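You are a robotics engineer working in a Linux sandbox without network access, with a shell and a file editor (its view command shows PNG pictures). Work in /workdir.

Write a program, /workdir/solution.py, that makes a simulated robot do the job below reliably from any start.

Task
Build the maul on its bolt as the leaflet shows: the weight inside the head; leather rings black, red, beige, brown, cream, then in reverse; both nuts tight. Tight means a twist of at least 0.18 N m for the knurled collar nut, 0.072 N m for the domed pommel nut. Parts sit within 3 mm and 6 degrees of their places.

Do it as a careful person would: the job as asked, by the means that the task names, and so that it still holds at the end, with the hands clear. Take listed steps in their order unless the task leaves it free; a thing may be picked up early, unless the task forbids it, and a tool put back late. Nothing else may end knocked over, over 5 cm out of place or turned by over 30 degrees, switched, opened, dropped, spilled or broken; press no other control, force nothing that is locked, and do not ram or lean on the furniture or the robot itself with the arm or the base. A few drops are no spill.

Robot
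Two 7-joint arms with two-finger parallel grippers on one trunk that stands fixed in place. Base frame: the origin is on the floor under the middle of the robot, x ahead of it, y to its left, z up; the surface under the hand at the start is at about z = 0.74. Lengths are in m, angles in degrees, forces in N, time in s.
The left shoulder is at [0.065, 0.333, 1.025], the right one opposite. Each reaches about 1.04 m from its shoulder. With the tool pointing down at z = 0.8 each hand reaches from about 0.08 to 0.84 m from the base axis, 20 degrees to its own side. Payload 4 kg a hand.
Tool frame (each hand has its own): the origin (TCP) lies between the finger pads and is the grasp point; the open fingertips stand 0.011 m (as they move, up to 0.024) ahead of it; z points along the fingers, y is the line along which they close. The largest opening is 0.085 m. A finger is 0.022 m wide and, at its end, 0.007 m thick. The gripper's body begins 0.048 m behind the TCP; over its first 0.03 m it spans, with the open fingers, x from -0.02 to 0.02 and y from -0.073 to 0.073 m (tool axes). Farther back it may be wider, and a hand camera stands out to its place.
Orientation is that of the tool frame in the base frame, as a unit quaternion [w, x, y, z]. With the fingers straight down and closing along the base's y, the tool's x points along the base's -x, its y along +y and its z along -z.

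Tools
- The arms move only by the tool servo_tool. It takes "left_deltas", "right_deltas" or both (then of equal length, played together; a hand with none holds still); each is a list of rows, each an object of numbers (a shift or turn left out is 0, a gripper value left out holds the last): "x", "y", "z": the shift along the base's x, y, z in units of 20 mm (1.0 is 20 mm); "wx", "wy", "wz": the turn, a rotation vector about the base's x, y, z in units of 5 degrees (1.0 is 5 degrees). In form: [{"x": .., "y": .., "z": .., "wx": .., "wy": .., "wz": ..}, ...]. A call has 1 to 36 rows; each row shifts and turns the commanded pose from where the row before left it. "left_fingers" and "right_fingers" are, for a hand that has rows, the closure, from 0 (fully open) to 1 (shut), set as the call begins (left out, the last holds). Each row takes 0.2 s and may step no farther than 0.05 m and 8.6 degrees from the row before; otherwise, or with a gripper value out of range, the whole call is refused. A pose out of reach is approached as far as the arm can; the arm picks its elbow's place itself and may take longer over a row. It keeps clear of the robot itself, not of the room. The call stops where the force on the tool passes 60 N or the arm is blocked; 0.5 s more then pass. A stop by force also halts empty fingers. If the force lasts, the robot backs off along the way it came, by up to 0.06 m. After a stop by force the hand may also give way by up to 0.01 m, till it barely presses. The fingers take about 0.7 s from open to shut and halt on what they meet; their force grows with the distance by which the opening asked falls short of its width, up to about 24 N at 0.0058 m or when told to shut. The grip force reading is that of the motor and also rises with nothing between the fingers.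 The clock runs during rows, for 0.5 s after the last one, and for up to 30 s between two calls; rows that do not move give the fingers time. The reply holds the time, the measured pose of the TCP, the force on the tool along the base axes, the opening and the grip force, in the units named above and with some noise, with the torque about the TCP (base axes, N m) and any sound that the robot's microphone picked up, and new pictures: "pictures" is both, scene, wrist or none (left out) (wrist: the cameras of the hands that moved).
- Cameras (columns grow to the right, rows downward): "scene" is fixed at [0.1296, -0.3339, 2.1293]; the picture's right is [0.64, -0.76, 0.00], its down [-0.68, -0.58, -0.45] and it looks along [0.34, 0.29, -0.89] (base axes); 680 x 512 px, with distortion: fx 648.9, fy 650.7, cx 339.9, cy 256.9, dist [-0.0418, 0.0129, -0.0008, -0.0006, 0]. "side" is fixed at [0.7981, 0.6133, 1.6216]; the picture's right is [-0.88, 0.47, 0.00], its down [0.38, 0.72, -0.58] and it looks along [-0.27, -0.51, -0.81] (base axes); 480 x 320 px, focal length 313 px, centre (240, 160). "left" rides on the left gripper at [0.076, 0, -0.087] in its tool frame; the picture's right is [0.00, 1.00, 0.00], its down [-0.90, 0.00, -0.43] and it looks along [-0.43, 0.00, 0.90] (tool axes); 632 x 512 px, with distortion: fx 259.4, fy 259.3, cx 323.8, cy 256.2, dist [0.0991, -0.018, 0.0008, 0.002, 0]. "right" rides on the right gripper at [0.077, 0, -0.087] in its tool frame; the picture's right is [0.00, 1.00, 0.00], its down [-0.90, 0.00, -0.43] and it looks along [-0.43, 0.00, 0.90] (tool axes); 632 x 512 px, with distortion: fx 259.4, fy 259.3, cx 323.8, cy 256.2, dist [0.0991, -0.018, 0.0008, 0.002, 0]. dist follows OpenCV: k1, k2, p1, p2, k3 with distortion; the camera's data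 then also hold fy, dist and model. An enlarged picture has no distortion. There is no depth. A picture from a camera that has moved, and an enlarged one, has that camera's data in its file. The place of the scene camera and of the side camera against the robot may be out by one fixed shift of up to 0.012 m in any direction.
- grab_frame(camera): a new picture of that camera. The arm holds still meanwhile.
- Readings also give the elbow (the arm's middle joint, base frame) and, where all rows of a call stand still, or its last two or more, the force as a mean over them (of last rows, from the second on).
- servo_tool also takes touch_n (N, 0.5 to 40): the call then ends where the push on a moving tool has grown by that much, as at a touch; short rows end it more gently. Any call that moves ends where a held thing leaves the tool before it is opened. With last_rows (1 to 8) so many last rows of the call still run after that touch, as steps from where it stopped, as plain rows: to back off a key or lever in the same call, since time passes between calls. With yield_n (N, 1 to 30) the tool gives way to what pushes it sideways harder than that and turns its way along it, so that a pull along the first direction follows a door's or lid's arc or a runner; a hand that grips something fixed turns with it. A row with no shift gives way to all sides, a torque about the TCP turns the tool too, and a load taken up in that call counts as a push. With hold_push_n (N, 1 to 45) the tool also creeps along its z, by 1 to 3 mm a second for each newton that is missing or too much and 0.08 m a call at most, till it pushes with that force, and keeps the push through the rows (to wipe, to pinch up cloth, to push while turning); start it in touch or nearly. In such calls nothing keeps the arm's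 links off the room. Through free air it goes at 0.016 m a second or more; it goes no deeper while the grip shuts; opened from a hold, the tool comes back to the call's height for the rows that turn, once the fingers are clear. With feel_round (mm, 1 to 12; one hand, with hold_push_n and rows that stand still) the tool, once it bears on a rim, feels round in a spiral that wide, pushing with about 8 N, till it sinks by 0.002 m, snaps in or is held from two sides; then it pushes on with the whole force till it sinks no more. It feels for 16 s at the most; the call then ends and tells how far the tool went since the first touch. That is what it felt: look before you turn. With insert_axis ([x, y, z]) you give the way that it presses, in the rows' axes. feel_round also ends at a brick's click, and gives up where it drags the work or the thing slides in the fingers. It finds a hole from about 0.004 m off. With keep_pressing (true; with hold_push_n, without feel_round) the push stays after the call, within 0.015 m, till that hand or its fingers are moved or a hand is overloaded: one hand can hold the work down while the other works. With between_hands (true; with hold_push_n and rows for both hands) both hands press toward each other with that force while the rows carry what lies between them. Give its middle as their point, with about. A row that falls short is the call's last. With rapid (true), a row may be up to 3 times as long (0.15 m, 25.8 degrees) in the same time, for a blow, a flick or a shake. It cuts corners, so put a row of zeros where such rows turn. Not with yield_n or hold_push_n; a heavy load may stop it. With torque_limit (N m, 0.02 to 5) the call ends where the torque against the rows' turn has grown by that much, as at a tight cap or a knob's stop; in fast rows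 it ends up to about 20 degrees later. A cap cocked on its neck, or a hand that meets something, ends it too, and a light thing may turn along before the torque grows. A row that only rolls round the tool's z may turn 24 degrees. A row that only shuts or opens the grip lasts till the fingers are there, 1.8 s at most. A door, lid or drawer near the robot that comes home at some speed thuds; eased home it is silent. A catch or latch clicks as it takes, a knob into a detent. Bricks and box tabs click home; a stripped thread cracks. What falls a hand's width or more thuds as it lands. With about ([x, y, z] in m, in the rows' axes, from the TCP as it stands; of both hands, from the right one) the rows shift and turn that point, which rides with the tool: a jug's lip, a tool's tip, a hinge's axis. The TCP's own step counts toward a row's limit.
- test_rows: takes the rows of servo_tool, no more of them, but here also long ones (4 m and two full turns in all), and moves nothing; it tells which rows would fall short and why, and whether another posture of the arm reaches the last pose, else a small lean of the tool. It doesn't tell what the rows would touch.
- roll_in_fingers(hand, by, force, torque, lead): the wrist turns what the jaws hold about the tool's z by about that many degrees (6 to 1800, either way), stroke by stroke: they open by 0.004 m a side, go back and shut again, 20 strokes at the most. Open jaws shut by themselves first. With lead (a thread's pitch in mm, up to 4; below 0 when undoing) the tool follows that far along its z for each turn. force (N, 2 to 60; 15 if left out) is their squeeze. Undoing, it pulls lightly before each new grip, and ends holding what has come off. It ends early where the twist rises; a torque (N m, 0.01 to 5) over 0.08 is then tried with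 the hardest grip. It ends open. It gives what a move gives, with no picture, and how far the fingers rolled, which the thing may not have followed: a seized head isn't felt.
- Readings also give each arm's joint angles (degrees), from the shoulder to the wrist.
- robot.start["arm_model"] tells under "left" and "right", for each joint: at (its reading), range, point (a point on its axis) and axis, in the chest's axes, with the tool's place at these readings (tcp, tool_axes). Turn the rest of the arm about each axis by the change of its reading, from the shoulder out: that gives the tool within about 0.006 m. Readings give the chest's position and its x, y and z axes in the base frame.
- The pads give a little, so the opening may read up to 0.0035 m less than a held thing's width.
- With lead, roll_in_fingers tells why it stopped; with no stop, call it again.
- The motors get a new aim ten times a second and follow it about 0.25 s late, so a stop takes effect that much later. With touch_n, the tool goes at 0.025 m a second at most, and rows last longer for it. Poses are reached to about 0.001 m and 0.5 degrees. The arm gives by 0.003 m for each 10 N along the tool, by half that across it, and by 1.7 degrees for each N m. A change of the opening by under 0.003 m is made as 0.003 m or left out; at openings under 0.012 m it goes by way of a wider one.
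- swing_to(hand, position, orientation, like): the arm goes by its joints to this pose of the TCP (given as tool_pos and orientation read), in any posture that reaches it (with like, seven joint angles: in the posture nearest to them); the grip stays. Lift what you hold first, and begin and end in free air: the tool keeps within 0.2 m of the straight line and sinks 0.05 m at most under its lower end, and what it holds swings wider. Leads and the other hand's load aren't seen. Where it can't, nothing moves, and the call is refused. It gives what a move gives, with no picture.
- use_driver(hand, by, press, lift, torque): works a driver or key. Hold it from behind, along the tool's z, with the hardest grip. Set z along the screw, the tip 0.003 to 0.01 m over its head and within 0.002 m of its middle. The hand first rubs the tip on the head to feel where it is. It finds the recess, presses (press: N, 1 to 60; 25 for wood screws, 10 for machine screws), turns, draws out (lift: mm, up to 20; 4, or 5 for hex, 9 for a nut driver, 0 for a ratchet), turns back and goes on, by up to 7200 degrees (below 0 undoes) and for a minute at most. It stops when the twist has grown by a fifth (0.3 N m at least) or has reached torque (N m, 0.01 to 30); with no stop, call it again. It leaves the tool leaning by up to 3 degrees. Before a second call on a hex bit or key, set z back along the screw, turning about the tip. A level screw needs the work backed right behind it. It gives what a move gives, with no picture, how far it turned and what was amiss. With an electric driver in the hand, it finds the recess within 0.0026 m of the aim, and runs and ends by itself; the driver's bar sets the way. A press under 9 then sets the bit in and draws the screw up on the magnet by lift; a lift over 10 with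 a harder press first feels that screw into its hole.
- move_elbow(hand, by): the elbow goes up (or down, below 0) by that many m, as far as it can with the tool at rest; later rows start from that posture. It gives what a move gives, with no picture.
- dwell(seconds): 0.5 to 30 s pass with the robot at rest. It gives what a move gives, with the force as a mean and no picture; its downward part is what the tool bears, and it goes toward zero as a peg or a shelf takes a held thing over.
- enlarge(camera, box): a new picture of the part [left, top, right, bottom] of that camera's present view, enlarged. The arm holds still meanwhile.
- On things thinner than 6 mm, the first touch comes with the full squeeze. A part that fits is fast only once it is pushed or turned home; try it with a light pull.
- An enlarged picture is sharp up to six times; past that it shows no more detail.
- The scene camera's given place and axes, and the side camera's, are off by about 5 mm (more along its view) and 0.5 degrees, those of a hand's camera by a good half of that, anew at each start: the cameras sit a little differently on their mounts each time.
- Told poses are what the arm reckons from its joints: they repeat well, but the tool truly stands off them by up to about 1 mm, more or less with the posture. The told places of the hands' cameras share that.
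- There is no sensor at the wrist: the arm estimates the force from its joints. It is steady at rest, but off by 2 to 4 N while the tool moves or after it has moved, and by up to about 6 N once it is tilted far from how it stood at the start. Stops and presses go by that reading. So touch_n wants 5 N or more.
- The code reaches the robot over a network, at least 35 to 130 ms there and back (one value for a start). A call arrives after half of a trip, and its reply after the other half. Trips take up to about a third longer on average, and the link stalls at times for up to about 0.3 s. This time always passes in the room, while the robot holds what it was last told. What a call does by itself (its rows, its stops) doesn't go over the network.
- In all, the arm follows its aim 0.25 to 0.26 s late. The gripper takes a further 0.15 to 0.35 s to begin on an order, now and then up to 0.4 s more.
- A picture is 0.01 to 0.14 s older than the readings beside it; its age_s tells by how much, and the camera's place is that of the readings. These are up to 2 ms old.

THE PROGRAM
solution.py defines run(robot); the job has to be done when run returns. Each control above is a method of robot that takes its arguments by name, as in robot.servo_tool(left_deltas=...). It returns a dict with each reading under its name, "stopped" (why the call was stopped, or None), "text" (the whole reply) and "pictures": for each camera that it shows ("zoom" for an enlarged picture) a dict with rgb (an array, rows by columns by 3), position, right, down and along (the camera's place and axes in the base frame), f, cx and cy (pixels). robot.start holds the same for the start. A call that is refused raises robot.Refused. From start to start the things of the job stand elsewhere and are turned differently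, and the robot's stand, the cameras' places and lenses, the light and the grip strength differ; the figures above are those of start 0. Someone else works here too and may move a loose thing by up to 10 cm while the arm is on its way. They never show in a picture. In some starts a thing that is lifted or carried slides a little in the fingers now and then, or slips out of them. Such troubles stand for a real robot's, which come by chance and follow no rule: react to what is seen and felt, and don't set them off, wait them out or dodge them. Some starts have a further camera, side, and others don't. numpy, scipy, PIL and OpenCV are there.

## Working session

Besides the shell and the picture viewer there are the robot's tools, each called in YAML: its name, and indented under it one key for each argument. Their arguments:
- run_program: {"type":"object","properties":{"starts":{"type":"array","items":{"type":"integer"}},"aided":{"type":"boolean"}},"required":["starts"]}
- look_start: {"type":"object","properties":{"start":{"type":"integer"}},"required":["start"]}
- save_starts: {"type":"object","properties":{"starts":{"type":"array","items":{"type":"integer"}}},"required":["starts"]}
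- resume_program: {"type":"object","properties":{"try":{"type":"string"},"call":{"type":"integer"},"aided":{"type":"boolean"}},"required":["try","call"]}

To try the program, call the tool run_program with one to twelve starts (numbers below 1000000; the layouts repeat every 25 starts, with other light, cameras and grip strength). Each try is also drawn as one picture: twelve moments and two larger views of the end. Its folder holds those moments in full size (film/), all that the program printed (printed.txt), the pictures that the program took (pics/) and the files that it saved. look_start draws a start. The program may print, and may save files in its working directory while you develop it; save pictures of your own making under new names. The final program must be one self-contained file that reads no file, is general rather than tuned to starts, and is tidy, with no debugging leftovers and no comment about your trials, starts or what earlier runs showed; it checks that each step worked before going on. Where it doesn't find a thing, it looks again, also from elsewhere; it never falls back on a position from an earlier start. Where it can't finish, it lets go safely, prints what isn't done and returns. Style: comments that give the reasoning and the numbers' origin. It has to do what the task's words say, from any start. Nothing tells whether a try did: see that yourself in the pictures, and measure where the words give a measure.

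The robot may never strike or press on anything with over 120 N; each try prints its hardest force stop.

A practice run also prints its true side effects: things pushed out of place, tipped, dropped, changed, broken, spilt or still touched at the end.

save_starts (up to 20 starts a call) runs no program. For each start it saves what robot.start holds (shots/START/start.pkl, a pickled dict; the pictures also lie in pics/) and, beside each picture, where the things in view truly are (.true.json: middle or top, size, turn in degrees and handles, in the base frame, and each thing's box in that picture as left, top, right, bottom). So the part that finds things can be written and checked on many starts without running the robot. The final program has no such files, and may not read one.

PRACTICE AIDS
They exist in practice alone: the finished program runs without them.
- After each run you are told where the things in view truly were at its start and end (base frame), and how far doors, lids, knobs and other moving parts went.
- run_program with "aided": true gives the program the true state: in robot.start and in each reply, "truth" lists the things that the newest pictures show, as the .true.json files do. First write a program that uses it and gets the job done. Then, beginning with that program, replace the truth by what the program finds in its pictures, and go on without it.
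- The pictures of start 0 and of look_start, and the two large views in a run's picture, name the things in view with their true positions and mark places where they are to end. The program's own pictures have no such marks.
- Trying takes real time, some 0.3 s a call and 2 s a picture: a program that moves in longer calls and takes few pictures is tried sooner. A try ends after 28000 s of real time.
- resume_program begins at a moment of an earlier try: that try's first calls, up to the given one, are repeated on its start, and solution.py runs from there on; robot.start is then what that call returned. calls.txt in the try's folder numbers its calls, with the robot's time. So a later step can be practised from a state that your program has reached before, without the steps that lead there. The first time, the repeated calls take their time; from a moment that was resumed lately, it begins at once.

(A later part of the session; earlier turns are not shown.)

```bash
cd /workdir/dev; wc -l src/*; cat src/10_geometry.py src/20_parts.py src/30_vision.py
```

```text
  121 src/10_geometry.py
   76 src/20_parts.py
  173 src/30_vision.py
  120 src/35_partfit.py
  143 src/40_bench.py
  221 src/50_arm.py
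  166 src/60_grasp.py
  576 src/70_job.py
   50 src/90_debug.py
 1646 total
import functools
import heapq
import itertools
from dataclasses import dataclass

import cv2
import numpy as np
from scipy import ndimage
from scipy.spatial.transform import Rotation

MM = 0.001
UP = np.array([0.0, 0.0, 1.0])
TABLE = 0.740       # the task's table height
MAT = 0.748         # top of the two blue mats, triangulated from the hand cameras
BLOCK = 0.008       # height of the blocks on the mats that keep the thin parts in reach
FULL_OPEN = 0.085
CRUISE = 1.05       # tool height at which hand and load pass over bolt (0.956) and leaflet (0.97)


class Setback(Exception):
    """A try did not work; the part is sought afresh and the step is tried again."""


class Unfinished(Exception):
    """The job cannot go on."""


# --------------------------------------------------------------------------- geometry

def unit(v):
    return v / (np.linalg.norm(v, axis=-1, keepdims=True) + 1e-12)


def rotation(vector):
    """Rotation matrix of a rotation vector in radians."""
    return cv2.Rodrigues(np.asarray(vector, float))[0]


def rotation_vector(matrix):
    return Rotation.from_matrix(matrix).as_rotvec()


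def heading(azimuth):
    return np.array([np.cos(np.radians(azimuth)), np.sin(np.radians(azimuth)), 0.0])


def azimuth_of(v):
    return np.degrees(np.arctan2(v[1], v[0]))


def wrapped(degrees):
    return (degrees + 180) % 360 - 180


def angle_between(a, b):
    return np.degrees(np.arccos(np.clip(a @ b, -1, 1)))


def apart(a, b):
    """Distance of two points as seen from above."""
    return np.hypot(a[0] - b[0], a[1] - b[1])


def away_from(spots, others):
    """The spots that aren't one of the others: two parts are never within 15 mm."""
    return [spot for spot in spots if all(apart(spot, other) > 15 * MM for other in others)]


def at_height(point, z):
    return np.array([point[0], point[1], z])


def across(axis):
    """Two unit vectors square to an axis and to each other."""
    first = unit(np.cross(axis, [0, 1, 0] if abs(axis[1]) < 0.9 else [1, 0, 0]))
    return first, np.cross(axis, first)


def leaning(azimuth, lean):
    """Tool axes with the fingers leaning from straight down toward the azimuth, the jaws
    closing level. With a positive lean the camera rides on the upper side."""
    ahead, sin, cos = heading(azimuth), np.sin(np.radians(lean)), np.cos(np.radians(lean))
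    x, z = cos * ahead + sin * UP, sin * ahead - cos * UP
    return np.stack([x, np.cross(z, x), z], axis=1)


def fingertip(width):
    """Tool z of the fingertips. The pads ride on 57 mm links, which gives the task's
    11 mm when open and 24 mm when nearly shut."""
    return np.sqrt(0.057 ** 2 - (width / 2 - 0.005) ** 2) - 0.0325


@dataclass
class Pose:
    """A place and axes of the tool in the base frame."""
    position: np.ndarray
    axes: np.ndarray

    def moved(self, shift):
        return Pose(self.position + shift, self.axes)

    def at_height(self, z):
        return Pose(at_height(self.position, z), self.axes)

    def turned(self, pivot, degrees):
        """Turned about the upright line through a point."""
        turn = rotation(np.radians(degrees) * UP)
        return Pose(pivot + turn @ (self.position - pivot), turn @ self.axes)

    def toward(self, other, share):
        turn = rotation(share * rotation_vector(other.axes @ self.axes.T))
        return Pose(self.position + share * (other.position - self.position), turn @ self.axes)

    def angle_to(self, other):
        return np.degrees(np.linalg.norm(rotation_vector(other.axes @ self.axes.T)))

    def to_base(self, points):
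        return self.position + points @ self.axes.T

    def to_tool(self, points):
        return (points - self.position) @ self.axes


# --------------------------------------------------------------------------- the parts

BEVEL = 0.58 * MM       # the chamfer on every outer rim


@dataclass(frozen=True)
class Kind:
    """One sort of part, a body of revolution. Sizes were measured in enlarged pictures."""
    name: str
    diameter: float
    height: float
    hole: float
    funnel: float           # chamfer of the hole
    dome: float             # height of a domed top
    colour: tuple           # tone less the table's, then its usual scatter (see tone)
    mirror: bool = False    # a glossy side shows the table's colour, not its own

    @property
    def radius(self):
        return self.diameter / 2

    def rims(self):
        """(radius, height above the middle) of the circles that span the outer shape."""
        r, h = self.radius, self.height / 2
        lower = [(r - BEVEL, -h), (r, BEVEL - h)]
        if not self.dome:
            return lower + [(r, h - BEVEL), (r - BEVEL, h)]
        return lower + [(r * np.cos(a), h - self.dome * (1 - np.sin(a))) for a in np.linspace(0, 1.5, 10)]

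    def low_point(self, tilt):
        """How far the lowest point lies under the middle at that tilt."""
        return max(r * np.sin(np.radians(tilt)) - z * np.cos(np.radians(tilt)) for r, z in self.rims())

    def body(self, centre, axis):
        """Points whose convex hull is the part."""
        return np.vstack([circle(centre + z * axis, axis, r) for r, z in self.rims()])

    def colour_cost(self, colour):
        """How unlikely a colour is for this kind: its distance from the usual one in units
        of the scatter, plus a charge for a wide scatter, which would else suit every colour."""
        usual, scatter = self.colour
        return np.linalg.norm((colour - usual) / scatter) + np.log(np.prod(scatter) / 5e-4)


def part_kind(name, millimetres, colour, scatter, mirror=False):
    return Kind(name, *(size * MM for size in millimetres), (colour, scatter), mirror)


# Metal goes from dark to burnt-out white with the angle of the light, hence its wide scatter.
PLATE = part_kind("brass plate", (48, 6, 16.4, 1, 0), (0.2, 0.33, -0.45), (0.3, 0.08, 0.2))
WEIGHT = part_kind("steel weight", (30, 52, 16.4, 1, 0), (-0.05, 0.18, 0.15), (0.2, 0.04, 0.06), True)
HEAD = part_kind("nylon head", (52, 52, 30.7, 1.5, 0), (0.46, 0.2, 0.11), (0.15, 0.04, 0.06))
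COLLAR = part_kind("collar nut", (32, 12, 16.4, 1, 0), (0.2, 0.33, -0.42), (0.3, 0.08, 0.2))
BLACK = part_kind("black ring", (28, 10, 10.7, 1, 0), (-0.77, 0.23, 0.09), (0.15, 0.05, 0.06), True)
RED = part_kind("red ring", (29.4, 10, 10.7, 1, 0), (-0.67, 1.0, 0.05), (0.15, 0.12, 0.06))
BEIGE = part_kind("beige ring", (31, 10, 10.7, 1, 0), (0.13, 0.37, -0.16), (0.12, 0.05, 0.06))
BROWN = part_kind("brown ring", (32.9, 10, 10.7, 1, 0), (-0.58, 0.59, -0.14), (0.15, 0.06, 0.06))
CREAM = part_kind("cream ring", (34, 10, 10.7, 1, 0), (0.36, 0.22, 0.05), (0.12, 0.04, 0.06))
WASHER = part_kind("butt washer", (30, 5, 10.7, 1, 0), (0.25, 0.19, 0.17), (0.3, 0.04, 0.06), True)
POMMEL = part_kind("pommel nut", (30.8, 18, 10.7, 1, 8), (-0.13, 0.42, -0.58), (0.2, 0.05, 0.12))

RINGS = [BLACK, RED, BEIGE, BROWN, CREAM]
ORDER = [PLATE, WEIGHT, HEAD, PLATE, COLLAR] + RINGS + RINGS[::-1] + [WASHER, POMMEL]

# The bolt stands head down in its jig. Heights over the table, triangulated:
JIG_TOP = TABLE + 0.010
BOLT_HEAD = TABLE + 0.024       # the face on which the first plate lies
SHOULDER = TABLE + 0.100        # where the 16 mm shank, threaded at its end, goes over into the 10 mm one
BOLT_TIP = TABLE + 0.2155
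SHANK = 5 * MM                  # radius of the thin part
TIP_FACE = 3.8 * MM             # radius of its flat end

# Each nut's pitch, and how far it runs down its thread to its seat.
THREADS = {COLLAR: (2 * MM, 12 * MM), POMMEL: (1.5 * MM, 8.7 * MM)}


# --------------------------------------------------------------------------- pictures

def tone(rgb):
    """Colours as log brightness, redness log(R/G) and blueness log(B/G).

    The green table and the blue mats happen to share one redness, in light and in shade,
    and every part is redder than that; so redness outlines the parts. The added 8 counts
    keep the grain of dark pixels from passing for colour.
    """
    red, green, blue = np.moveaxis(np.log(rgb + 8), -1, 0)
    return np.stack([green, red - green, blue - green], axis=-1)


class View:
    """A hand camera's picture with the camera's place, corrected by its measured offset."""

    def __init__(self, picture, offset=np.zeros(3)):
        self.axes = np.array([picture["right"], picture["down"], picture["along"]], float)
        self.eye = np.array(picture["position"]) + offset @ self.axes
        self.focal = np.array([picture["f"], picture.get("fy", picture["f"])])
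        self.middle = np.array([picture["cx"], picture["cy"]])
        self.lens = picture.get("dist")
        self.rgb = cv2.GaussianBlur(picture["rgb"].astype(np.float32), (0, 0), 0.8)

    def project(self, points):
        local = (points - self.eye) @ self.axes.T
        flat = local[..., :2] / np.maximum(local[..., 2:], 1e-3)
        if self.lens is not None:
            k1, k2, p1, p2 = self.lens[:4]
            x, y = flat[..., 0], flat[..., 1]
            r2 = np.minimum(x * x + y * y, 3.0)     # the polynomial folds back outside the picture
            gain = 1 + k1 * r2 + k2 * r2 * r2
            flat = np.stack([x * gain + 2 * p1 * x * y + p2 * (r2 + 2 * x * x),
                             y * gain + 2 * p2 * x * y + p1 * (r2 + 2 * y * y)], axis=-1)
        return flat * self.focal + self.middle

    def sample(self, pixels, image=None):
        """Values at a 2-D array of pixel positions; NaN outside the picture."""
        pixels = pixels.astype(np.float32)
        return cv2.remap(self.rgb if image is None else image, pixels[..., 0], pixels[..., 1],
                         cv2.INTER_LINEAR, borderValue=(np.nan,) * 4)

    def pixels_per_metre(self, point):
        return self.focal[0] / ((point - self.eye) @ self.axes[2])


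# What counts as an edge, as weights on the step (inner side less outer side) in brightness,
# redness and blueness. The first row counts in that direction only, the second in either.
ANY_EDGE = np.array([[0, 0, 0], [1, 1.5, 1]])
REDDER = np.array([[0, 2.5, 0], [0, 0, 0]])
REDDER_OR_SHADED = np.array([[0, 2.5, 0], [0.7, 0, 0]])
BRIGHTER = np.array([[1.5, 0, 0], [0, 0, 0]])


def circle(centre, axis, radius, count=60):
    angles = np.arange(count) * 2 * np.pi / count
    u, v = across(axis)
    return centre + radius * (np.outer(np.cos(angles), u) + np.outer(np.sin(angles), v))


def loop_edges(view, points, cue):
    """A closed convex curve as edge samples: points, outward picture normals, cues."""
    pixels = view.project(points)
    tangent = unit(np.roll(pixels, -1, axis=0) - np.roll(pixels, 1, axis=0))
    normals = tangent[:, ::-1] * [1, -1]
    if np.sum(normals * (pixels - pixels.mean(axis=0))) < 0:
        normals = -normals
    return points, normals, np.tile(cue, (len(points), 1, 1))


def outline_edges(view, points, cue, count=90):
    """Evenly spaced edge samples on the outline of the points' convex hull."""
    pixels = view.project(points)
    hull = cv2.convexHull(pixels.astype(np.float32), returnPoints=False)[:, 0]
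    hull = np.append(hull, hull[0])
    length = np.append(0, np.cumsum(np.linalg.norm(np.diff(pixels[hull], axis=0), axis=1)))
    steps = np.arange(count) * length[-1] / count
    return loop_edges(view, np.stack([np.interp(steps, length, c) for c in points[hull].T], 1), cue)


def some(edges, keep):
    return tuple(column[keep] for column in edges)


def joined(groups):
    return tuple(np.concatenate(column) for column in zip(*groups))


def steps_along(view, pixels, normals, cues, reach):
    """Every edge that the picture shows along each normal: its distance and its clearness."""
    distance = np.arange(-reach - 2, reach + 3)
    profile = view.sample(pixels[:, None] + normals[:, None] * distance[:, None])
    # Edges are placed by plain counts: in logarithms the blur would shift them to the dark side.
    slope = np.nan_to_num(np.linalg.norm(profile[:, :-2] - profile[:, 2:], axis=2))
    before, peak, after = slope[:, :-2], slope[:, 1:-1], slope[:, 2:]
    is_peak = (peak >= before) & (peak > after)
    fraction = is_peak * 0.5 * (after - before) / np.maximum(2 * peak - before - after, 1e-6)
    tones = tone(profile)
    step = np.nan_to_num(tones[:, :-4] - tones[:, 4:])
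    strength = np.hypot(np.maximum(np.sum(step * cues[:, None, 0], axis=2), 0),
                        np.linalg.norm(step * cues[:, None, 1], axis=2))
    # A step of 12 % counts half; the grain is about 3 %, a real rim 25 % and more.
    return distance[2:-2] + fraction, is_peak * strength ** 2 / (strength ** 2 + 0.12 ** 2)


@dataclass
class Fit:
    centre: np.ndarray
    axis: np.ndarray
    score: float = 0.0      # the share of the model's edges that the picture shows

    @property
    def tilt(self):
        return angle_between(self.axis, UP)


def fit_edges(view, model, guess, play, tilt_play, reach, finest=1.0):
    """Moves a model from a guessed pose until its edges lie on the picture's.

    model(centre, axis) gives edge samples. play (m, along the base axes) and tilt_play
    (degrees) say how far the guess may be out; reach (m) is how far edges are sought at
    first. The search narrows round by round, down to `finest` pixels, so that the two
    edges of a chamfer first act as one and are then told apart.
    """
    centre, axis = guess.centre.copy(), guess.axis.copy()
    stiffness = 1 / np.append(np.ones(3) * play, [np.radians(tilt_play)] * 3) ** 2
    finest = max(finest, 0.18 * MM * view.pixels_per_metre(centre))     # knurls are that ragged
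    widest = max(reach * view.pixels_per_metre(centre), finest)
    rounds = 2 + int(2 * np.log2(widest / finest))
    for width in np.append(np.geomspace(widest, finest, rounds), finest):
        points, normals, cues = model(centre, axis)
        pixels = view.project(points)
        distance, clearness = steps_along(view, pixels, normals, cues, int(2.5 * width) + 1)
        moves = [np.eye(3)[i] for i in range(3)] + [np.cross(e, points - centre) for e in np.eye(3)]
        slope = np.stack([np.sum((view.project(points + 1e-5 * move) - pixels) * normals, 1) / 1e-5
                          for move in moves], axis=1)
        to_guess = np.append(guess.centre - centre, np.cross(axis, guess.axis))
        change = np.zeros(6)
        for _ in range(4):
            pull = clearness * np.exp(-0.5 * ((distance - (slope @ change)[:, None]) / width) ** 2)
            total = pull.sum(axis=1)
            target = (pull * distance).sum(axis=1) / (total + 1e-9)
            # Neighbouring samples err together, so all of them weigh as a dozen.
            weight = total / (total + 0.3) * 12 / len(points) / width ** 2
            change = np.linalg.solve((slope.T * weight) @ slope + np.diag(stiffness),
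                                     (slope.T * weight) @ target + stiffness * to_guess)
        centre, axis = centre + change[:3], rotation(change[3:]) @ axis
    return Fit(centre, axis, pull.max(axis=1).mean())


def camera_offset(view, tool):
    """Where the camera truly sits, less its told place, along the picture's axes.

    The told place is out by some 3 mm. The open fingertips are always in view and their
    size is given by the task, so their outline shows the error.
    """
    tip, corner = fingertip(FULL_OPEN), 3.5 * MM
    arc = np.linspace(0, np.pi / 2, 7)
    half = [(0.011 - corner * (1 - np.cos(a)), tip - corner * (1 - np.sin(a))) for a in arc]
    half.append((0.011, tip - 0.03))
    pads = [np.array([[s * x, side * (FULL_OPEN / 2 + y), z] for x, z in half for s in (1, -1)
                      for y in (0, 6.5 * MM)]) for side in (1, -1)]

    def fingertips(centre, _):
        edges = joined([outline_edges(view, centre + pad @ tool.axes.T, REDDER, 200) for pad in pads])
        return some(edges, (edges[0] - centre) @ tool.axes[:, 2] > tip - 0.009)

    guesses = [Fit(tool.position + depth * view.axes[2], UP) for depth in np.arange(-6, 7, 3) * MM]
    fit = max((fit_edges(view, fingertips, guess, 5 * MM, 0.01, reach) for guess in guesses for reach in (4 * MM, 1.5 * MM)),
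              key=lambda fit: fit.score)
    return view.axes @ (tool.position - fit.centre), fit.score
```

```bash
cd /workdir/dev; cat src/35_partfit.py src/40_bench.py
```

```text
def part_edges(view, kind, outline_cue):
    """The model of a part for fit_edges: its outline, and the rims of a face that shows."""
    def model(centre, axis):
        groups = [outline_edges(view, kind.body(centre, axis), outline_cue)]
        to_eye = unit(view.eye - centre)
        side = np.sign(axis @ to_eye)
        out, half, bore = side * axis, kind.height / 2, kind.hole / 2
        face_shows = unit(view.eye - centre - half * out) @ out > 0.15
        if kind.dome:
            # The near side of the rim where the skirt meets the dome.
            rim = circle(centre + (half - kind.dome) * axis, axis, kind.radius - 0.2 * MM)
            facing = np.sum(unit(rim - rim.mean(axis=0)) * unit(view.eye - rim), axis=1) > 0.05
            groups.append(some(loop_edges(view, rim, ANY_EDGE), facing))
        if face_shows and not (kind.dome and side > 0):
            for r, z in ((kind.radius - BEVEL, half), (bore + kind.funnel, half), (bore, half - kind.funnel)):
                groups.append(loop_edges(view, circle(centre + z * out, axis, r, 45), ANY_EDGE))
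            if not kind.dome:
                # The far end of the bore, as much of it as is seen through the near end.
                far = circle(centre - (half - kind.funnel) * out, axis, bore, 45)
                sight = view.eye - far
                through = far + sight * (2 * (half - kind.funnel) / (sight @ out))[:, None]
                seen = np.linalg.norm(through - centre - (half - kind.funnel) * out, axis=1) < bore - 0.4 * MM
                groups.append(some(loop_edges(view, far, ANY_EDGE), seen))
        return joined(groups)
    return model


def table_cue(kind):
    return REDDER_OR_SHADED if kind.mirror else REDDER


def best_fit(view, model, guesses, play, tilt_play, reach):
    return max((fit_edges(view, model, guess, play, tilt_play, reach) for guess in guesses),
               key=lambda fit: fit.score)


def along_ray(eye, point, z):
    """The point at height z that an eye sees in line with the given one."""
    return eye + (point - eye) * (z - eye[2]) / (point[2] - eye[2])


def crossing(eye, point, other_eye, other_point):
    """The point of the first line of sight that is nearest to the second."""
    ray, other = point - eye, other_point - other_eye
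    normal = np.cross(other, np.cross(ray, other))
    return eye + ray * ((other_eye - eye) @ normal) / (ray @ normal)


def fit_loose_part(view, kind, spot, floors, tilted_like=None):
    """The pose of a part that shows at `spot`, however it lies: flat, propped or on its side.

    floors are the heights on which it may rest. With tilted_like, an axis known from an earlier picture, only that tilt is tried.
    """
    model = part_edges(view, kind, table_cue(kind))
    axes = [UP] if tilted_like is None else [UP, tilted_like]
    if tilted_like is None:
        for tilt, count in [(22, 6), (50, 6), (90, 12)] + [(130, 6), (175, 1)] * bool(kind.dome):
            circuit = 180 if tilt == 90 and not kind.dome else 360
            axes += [rotation(np.radians(tilt) * heading(a)) @ UP for a in np.arange(count) * circuit / count]
    rough = []
    for axis in axes:
        tilt = angle_between(axis, UP)
        centre = along_ray(view.eye, spot, np.mean(floors) + kind.low_point(tilt))
        # On a long part that lies, the spot may be anywhere along it.
        shifts = (0, -0.012, 0.012) if tilt > 60 and kind.height > kind.diameter and tilted_like is None else (0,)
        rough += [fit_edges(view, model, Fit(centre + shift * axis, axis), [0.01, 0.01, 0.004], 10 if rough else 0.3, 4 * MM, 2.5)
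                  for shift in shifts]

    def on_each_floor(fit):
        return [Fit(along_ray(view.eye, fit.centre, z + kind.low_point(fit.tilt)), fit.axis) for z in floors]

    play = [3 * MM, 3 * MM, 0.8 * MM]
    flat = best_fit(view, model, on_each_floor(rough[0]), play, 0.3, 0.7 * MM)
    likely = sorted(rough[1:], key=lambda fit: -fit.score)[:4]
    free = best_fit(view, model, [g for fit in likely for g in on_each_floor(fit)], play, 5, 0.7 * MM)
    if not kind.dome and free.axis[2] < 0:
        free.axis = -free.axis      # both ends are alike
    # Two more freedoms always fit a little better; and nothing here props a part by under 5 degrees.
    # A dome hides its tilt, and is too tall to be propped by less than 12.
    propped = free.tilt > (12 if kind.dome else 5) and free.score > flat.score + 0.02
    return free if propped else Fit(flat.centre, UP, flat.score)


def fit_bolt_tip(view, guess, reach):
    """The bolt's flat end, which mirrors the ceiling and so is a bright disc from above.
    It is sought within reach of the guess, at the guess's height."""
    step = 0.25 * MM
    span = np.arange(-reach - 6 * MM, reach + 6 * MM, step)
    plane = guess + np.stack(np.meshgrid(span, span, [0], indexing="ij"), axis=-1)[:, :, 0]
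    light = np.log(np.nan_to_num(view.sample(view.project(plane))[..., 1]) + 8)
    # The disc must outshine its chamfer on every side, which the hexagon's corners don't.
    inside = cv2.blur(light, (17, 17))
    rim = cv2.blur(light, (3, 3))
    shifts = np.round(circle(np.zeros(3), UP, (TIP_FACE + 0.6 * MM) / step, 16)[:, :2]).astype(int)
    contrast = np.mean([np.clip(inside - np.roll(rim, shift, (0, 1)), -0.1, 0.1) for shift in shifts], axis=0)
    contrast -= np.sqrt(np.maximum(cv2.blur(light ** 2, (17, 17)) - inside ** 2, 0))
    contrast[np.linalg.norm(plane - guess, axis=2) > reach] = -np.inf
    guesses = [Fit(plane[cell], UP) for cell in peaks(contrast, 9, -1)[:5]]
    return best_fit(view, lambda centre, axis: loop_edges(view, circle(centre, axis, TIP_FACE), BRIGHTER),
                    guesses, [0.002, 0.002, 1e-5], 0.01, 0.5 * MM)


def peaks(image, size, least):
    """The cells that top all within `size` cells and reach `least`, highest first."""
    top = (image >= ndimage.maximum_filter(image, 2 * size + 1)) & (image > least)
    return sorted(zip(*np.nonzero(top)), key=lambda cell: -image[cell])


def refit_bolt_tip(view, guess):
    """The bolt's end near a known place, by its edges alone: with a hand above it, it is dark."""
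    def model(centre, axis):
        face = circle(centre, UP, TIP_FACE)
        shank = [circle(centre - depth * UP, UP, SHANK) for depth in (SHANK - TIP_FACE, 6 * MM)]
        outline = outline_edges(view, np.vstack([face] + shank), ANY_EDGE, 60)
        return joined([loop_edges(view, face, ANY_EDGE), some(outline, outline[0][:, 2] > centre[2] - 5.5 * MM)])

    guesses = [Fit(point, UP) for point in np.vstack([guess, circle(guess, UP, 1.3 * MM, 6)])]
    return best_fit(view, model, guesses, [0.002, 0.002, 1e-5], 0.01, 0.5 * MM)


# --------------------------------------------------------------------------- the table top

CELL = 2 * MM


def disc(radius, inner=-1.0):
    span = np.arange(-round(radius / CELL), round(radius / CELL) + 1) * CELL
    distance = np.hypot(*np.meshgrid(span, span))
    return ((distance <= radius + 1e-6) & (distance > inner)).astype(np.uint8)


def opened(mask, kernel):
    """What is left of a mask where the kernel fits into it."""
    return cv2.morphologyEx(mask.astype(np.uint8), cv2.MORPH_OPEN, kernel) > 0


def mean_over(image, kernel):
    return cv2.filter2D(image.astype(np.float32), -1, kernel / kernel.sum())


class Bench:
    """A map of the table from above, renewed wherever a wide picture shows it."""

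    CORNER = np.array([0.10, -0.90])    # with SHAPE: all that the hands can reach
    SHAPE = (520, 850)

    def __init__(self):
        self.points = np.dstack([*(np.indices(self.SHAPE) * CELL + self.CORNER[:, None, None]),
                                 np.full(self.SHAPE, MAT)])
        self.slant = np.full(self.SHAPE, 90.0)          # how obliquely each cell was seen
        self.colour = np.zeros(self.SHAPE + (3,))       # its tone less the table's
        self.fresh = np.zeros(self.SHAPE, bool)         # seen in the newest picture
        self.bolt = None

    def cells(self, points):
        index = np.round((points[..., :2] - self.CORNER) / CELL).astype(int)
        return tuple(np.moveaxis(np.clip(index, 0, np.array(self.SHAPE) - 1), -1, 0))

    def within(self, point, radius):
        return np.linalg.norm(self.points[..., :2] - point[:2], axis=2) < radius

    def covered(self, points, margin):
        """The cells under the convex hull of some points."""
        mask = np.zeros(self.SHAPE, np.uint8)
        corners = np.stack(self.cells(points), axis=1)[:, ::-1].astype(np.int32)
        cv2.fillConvexPoly(mask, cv2.convexHull(corners), 1)
        return cv2.dilate(mask, disc(margin)) > 0

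    def hidden_by(self, view, points):
        """The cells that a body covers in a picture."""
        return self.covered(np.array([along_ray(view.eye, p, MAT) for p in points]), 4 * MM)

    def update(self, view):
        colour = tone(view.sample(view.project(self.points)))
        sight = self.points - view.eye
        slant = np.degrees(np.arccos(-sight[..., 2] / np.linalg.norm(sight, axis=2)))
        right, down, depth = np.moveaxis(sight @ view.axes.T, -1, 0)
        # The open fingers fill the picture below its middle, but for the gap between them.
        clear = (down < 0.1 * depth) | ((abs(right) < 0.29 * depth) & (down < 0.6 * depth))
        seen = clear & (slant < 60) & np.isfinite(colour[..., 0])
        if self.bolt is not None:
            stack = [circle(at_height(self.bolt, z), UP, r, 12) for z, r in
                     ((BOLT_HEAD, 0.027), (BOLT_HEAD + 0.064, 0.027), (BOLT_TIP + 0.012, 0.018))]
            seen &= ~self.hidden_by(view, np.vstack(stack))
        # Table and mats fill most of what lies under the camera and are the least red of it.
        under = seen & (slant < 42)
        redness = np.percentile(colour[under, 1], 25)
        bare = seen & (colour[..., 1] < redness + 0.05)
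        blueness = np.percentile(colour[bare & under, 2], 12)
        # Brightness is taken against the bare surface nearby, which lies in the same shade.
        weight = cv2.GaussianBlur(bare.astype(np.float32), (0, 0), 0.03 / CELL) + 1e-3
        light = cv2.GaussianBlur(np.where(bare, colour[..., 0], 0), (0, 0), 0.03 / CELL)
        colour[..., 0] -= (light + 1e-3 * np.median(colour[bare, 0])) / weight
        colour[..., 1:] -= (redness, blueness)
        self.fresh = seen & (slant < np.maximum(self.slant, 42))
        self.colour[self.fresh], self.slant[self.fresh] = colour[self.fresh], slant[self.fresh]
        self.classify()

    def classify(self):
        seen = self.slant < 90
        thing = seen & (self.colour[..., 1] > 0.075)    # half-way from the table to plain grey
        bare = seen & ~thing
        nearest = ndimage.distance_transform_edt(~bare, return_distances=False, return_indices=True)
        on_mat = cv2.medianBlur((self.colour[..., 2] > 0.11).astype(np.uint8)[tuple(nearest)], 5)
        self.floor = np.where(on_mat, MAT, TABLE)
        # Holes are filled; then the mats' brown edges, which are mere lines, are wiped away.
        labels, _ = ndimage.label(~thing)
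        thing |= (np.bincount(labels.ravel()) < 0.03 ** 2 / CELL ** 2)[labels]
        self.thing = self.blobs = opened(thing, disc(4.5 * MM))
        # What is wider than any part, or was never seen, is wall, leaflet, other furniture or the jig.
        square = np.ones((int(0.075 / CELL),) * 2, np.uint8)
        self.fixed = opened(self.thing | ~seen, square)
        if self.bolt is not None:
            self.floor[self.jig] = JIG_TOP
            self.fixed &= ~self.within(self.bolt, 0.12)
            unlike_jig = np.linalg.norm((self.colour - self.jig_colour) * [0.7, 2, 2], axis=2) > 0.25
            self.thing = opened(self.blobs & (unlike_jig | ~self.jig), disc(4.5 * MM))

    def find_jig(self):
        """The middle of the jig: a dark grey plate some 0.11 m square, with bare table round it."""
        grey = self.blobs & (self.colour[..., 0] < 0.1) & (self.colour[..., 1] < 0.35)
        likeness = mean_over(grey, disc(0.062)) - mean_over(self.blobs | self.fixed, disc(0.115, 0.09))
        found = peaks(likeness, 10, 0.35)
        return self.points[found[0]] if found else None

    def place_jig(self, bolt):
        """Notes the bolt's place and the rectangle of the plate around it, without parts that touch it."""
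        core = self.within(bolt, 0.05)
        plate = opened(core | (self.blobs & self.within(bolt, 0.095)), disc(0.04))
        corners = cv2.boxPoints(cv2.minAreaRect(self.points[plate | core][:, :2].astype(np.float32)))
        self.jig = self.covered(corners, 2 * MM)
        self.jig_colour = np.median(self.colour[self.jig], axis=0)
        self.bolt = bolt
        self.classify()

    def floors(self, spot, kind):
        """The heights on which a part at this spot may rest. The thin parts come on blocks."""
        heights = list(np.unique(self.floor[self.within(spot, max(kind.radius, kind.height / 2) + 8 * MM)]))
        return heights + [MAT + BLOCK] * (kind.height < BLOCK and MAT in heights)

    def colour_at(self, spot, kind):
        """The colour of whatever lies at a spot, leaving out where this kind has its hole."""
        face = disc(0.8 * kind.radius, 0.5 * kind.hole + 2 * MM)
        cells = self.cells(spot[:2] + (np.argwhere(face) - len(face) // 2) * CELL)
        colours = self.colour[cells]
        return np.median(colours[colours[:, 1] >= min(0.075, colours[:, 1].max())], axis=0)

    def sightings(self, kind):
        """Blobs that may be a part of this kind, likeliest first."""
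        loose = self.thing & ~self.fixed & ~self.within(self.bolt, 0.028)
        r = kind.radius
        roundness = mean_over(loose, disc(r)) - mean_over(self.thing, disc(1.9 * r, 1.4 * r))
        found = []
        for cell in peaks(cv2.GaussianBlur(roundness, (0, 0), 1.5), 6, 0.25):
            colour = self.colour_at(self.points[cell], kind)
            cost = kind.colour_cost(colour)
            if cost < 10:
                # A colour that suits another kind better counts double.
                cost += cost - min(other.colour_cost(colour) for other in ORDER)
                found.append((cost + 10 * (1 - roundness[cell]), self.points[cell]))
        return [point for _, point in sorted(found, key=lambda item: item[0])]
```

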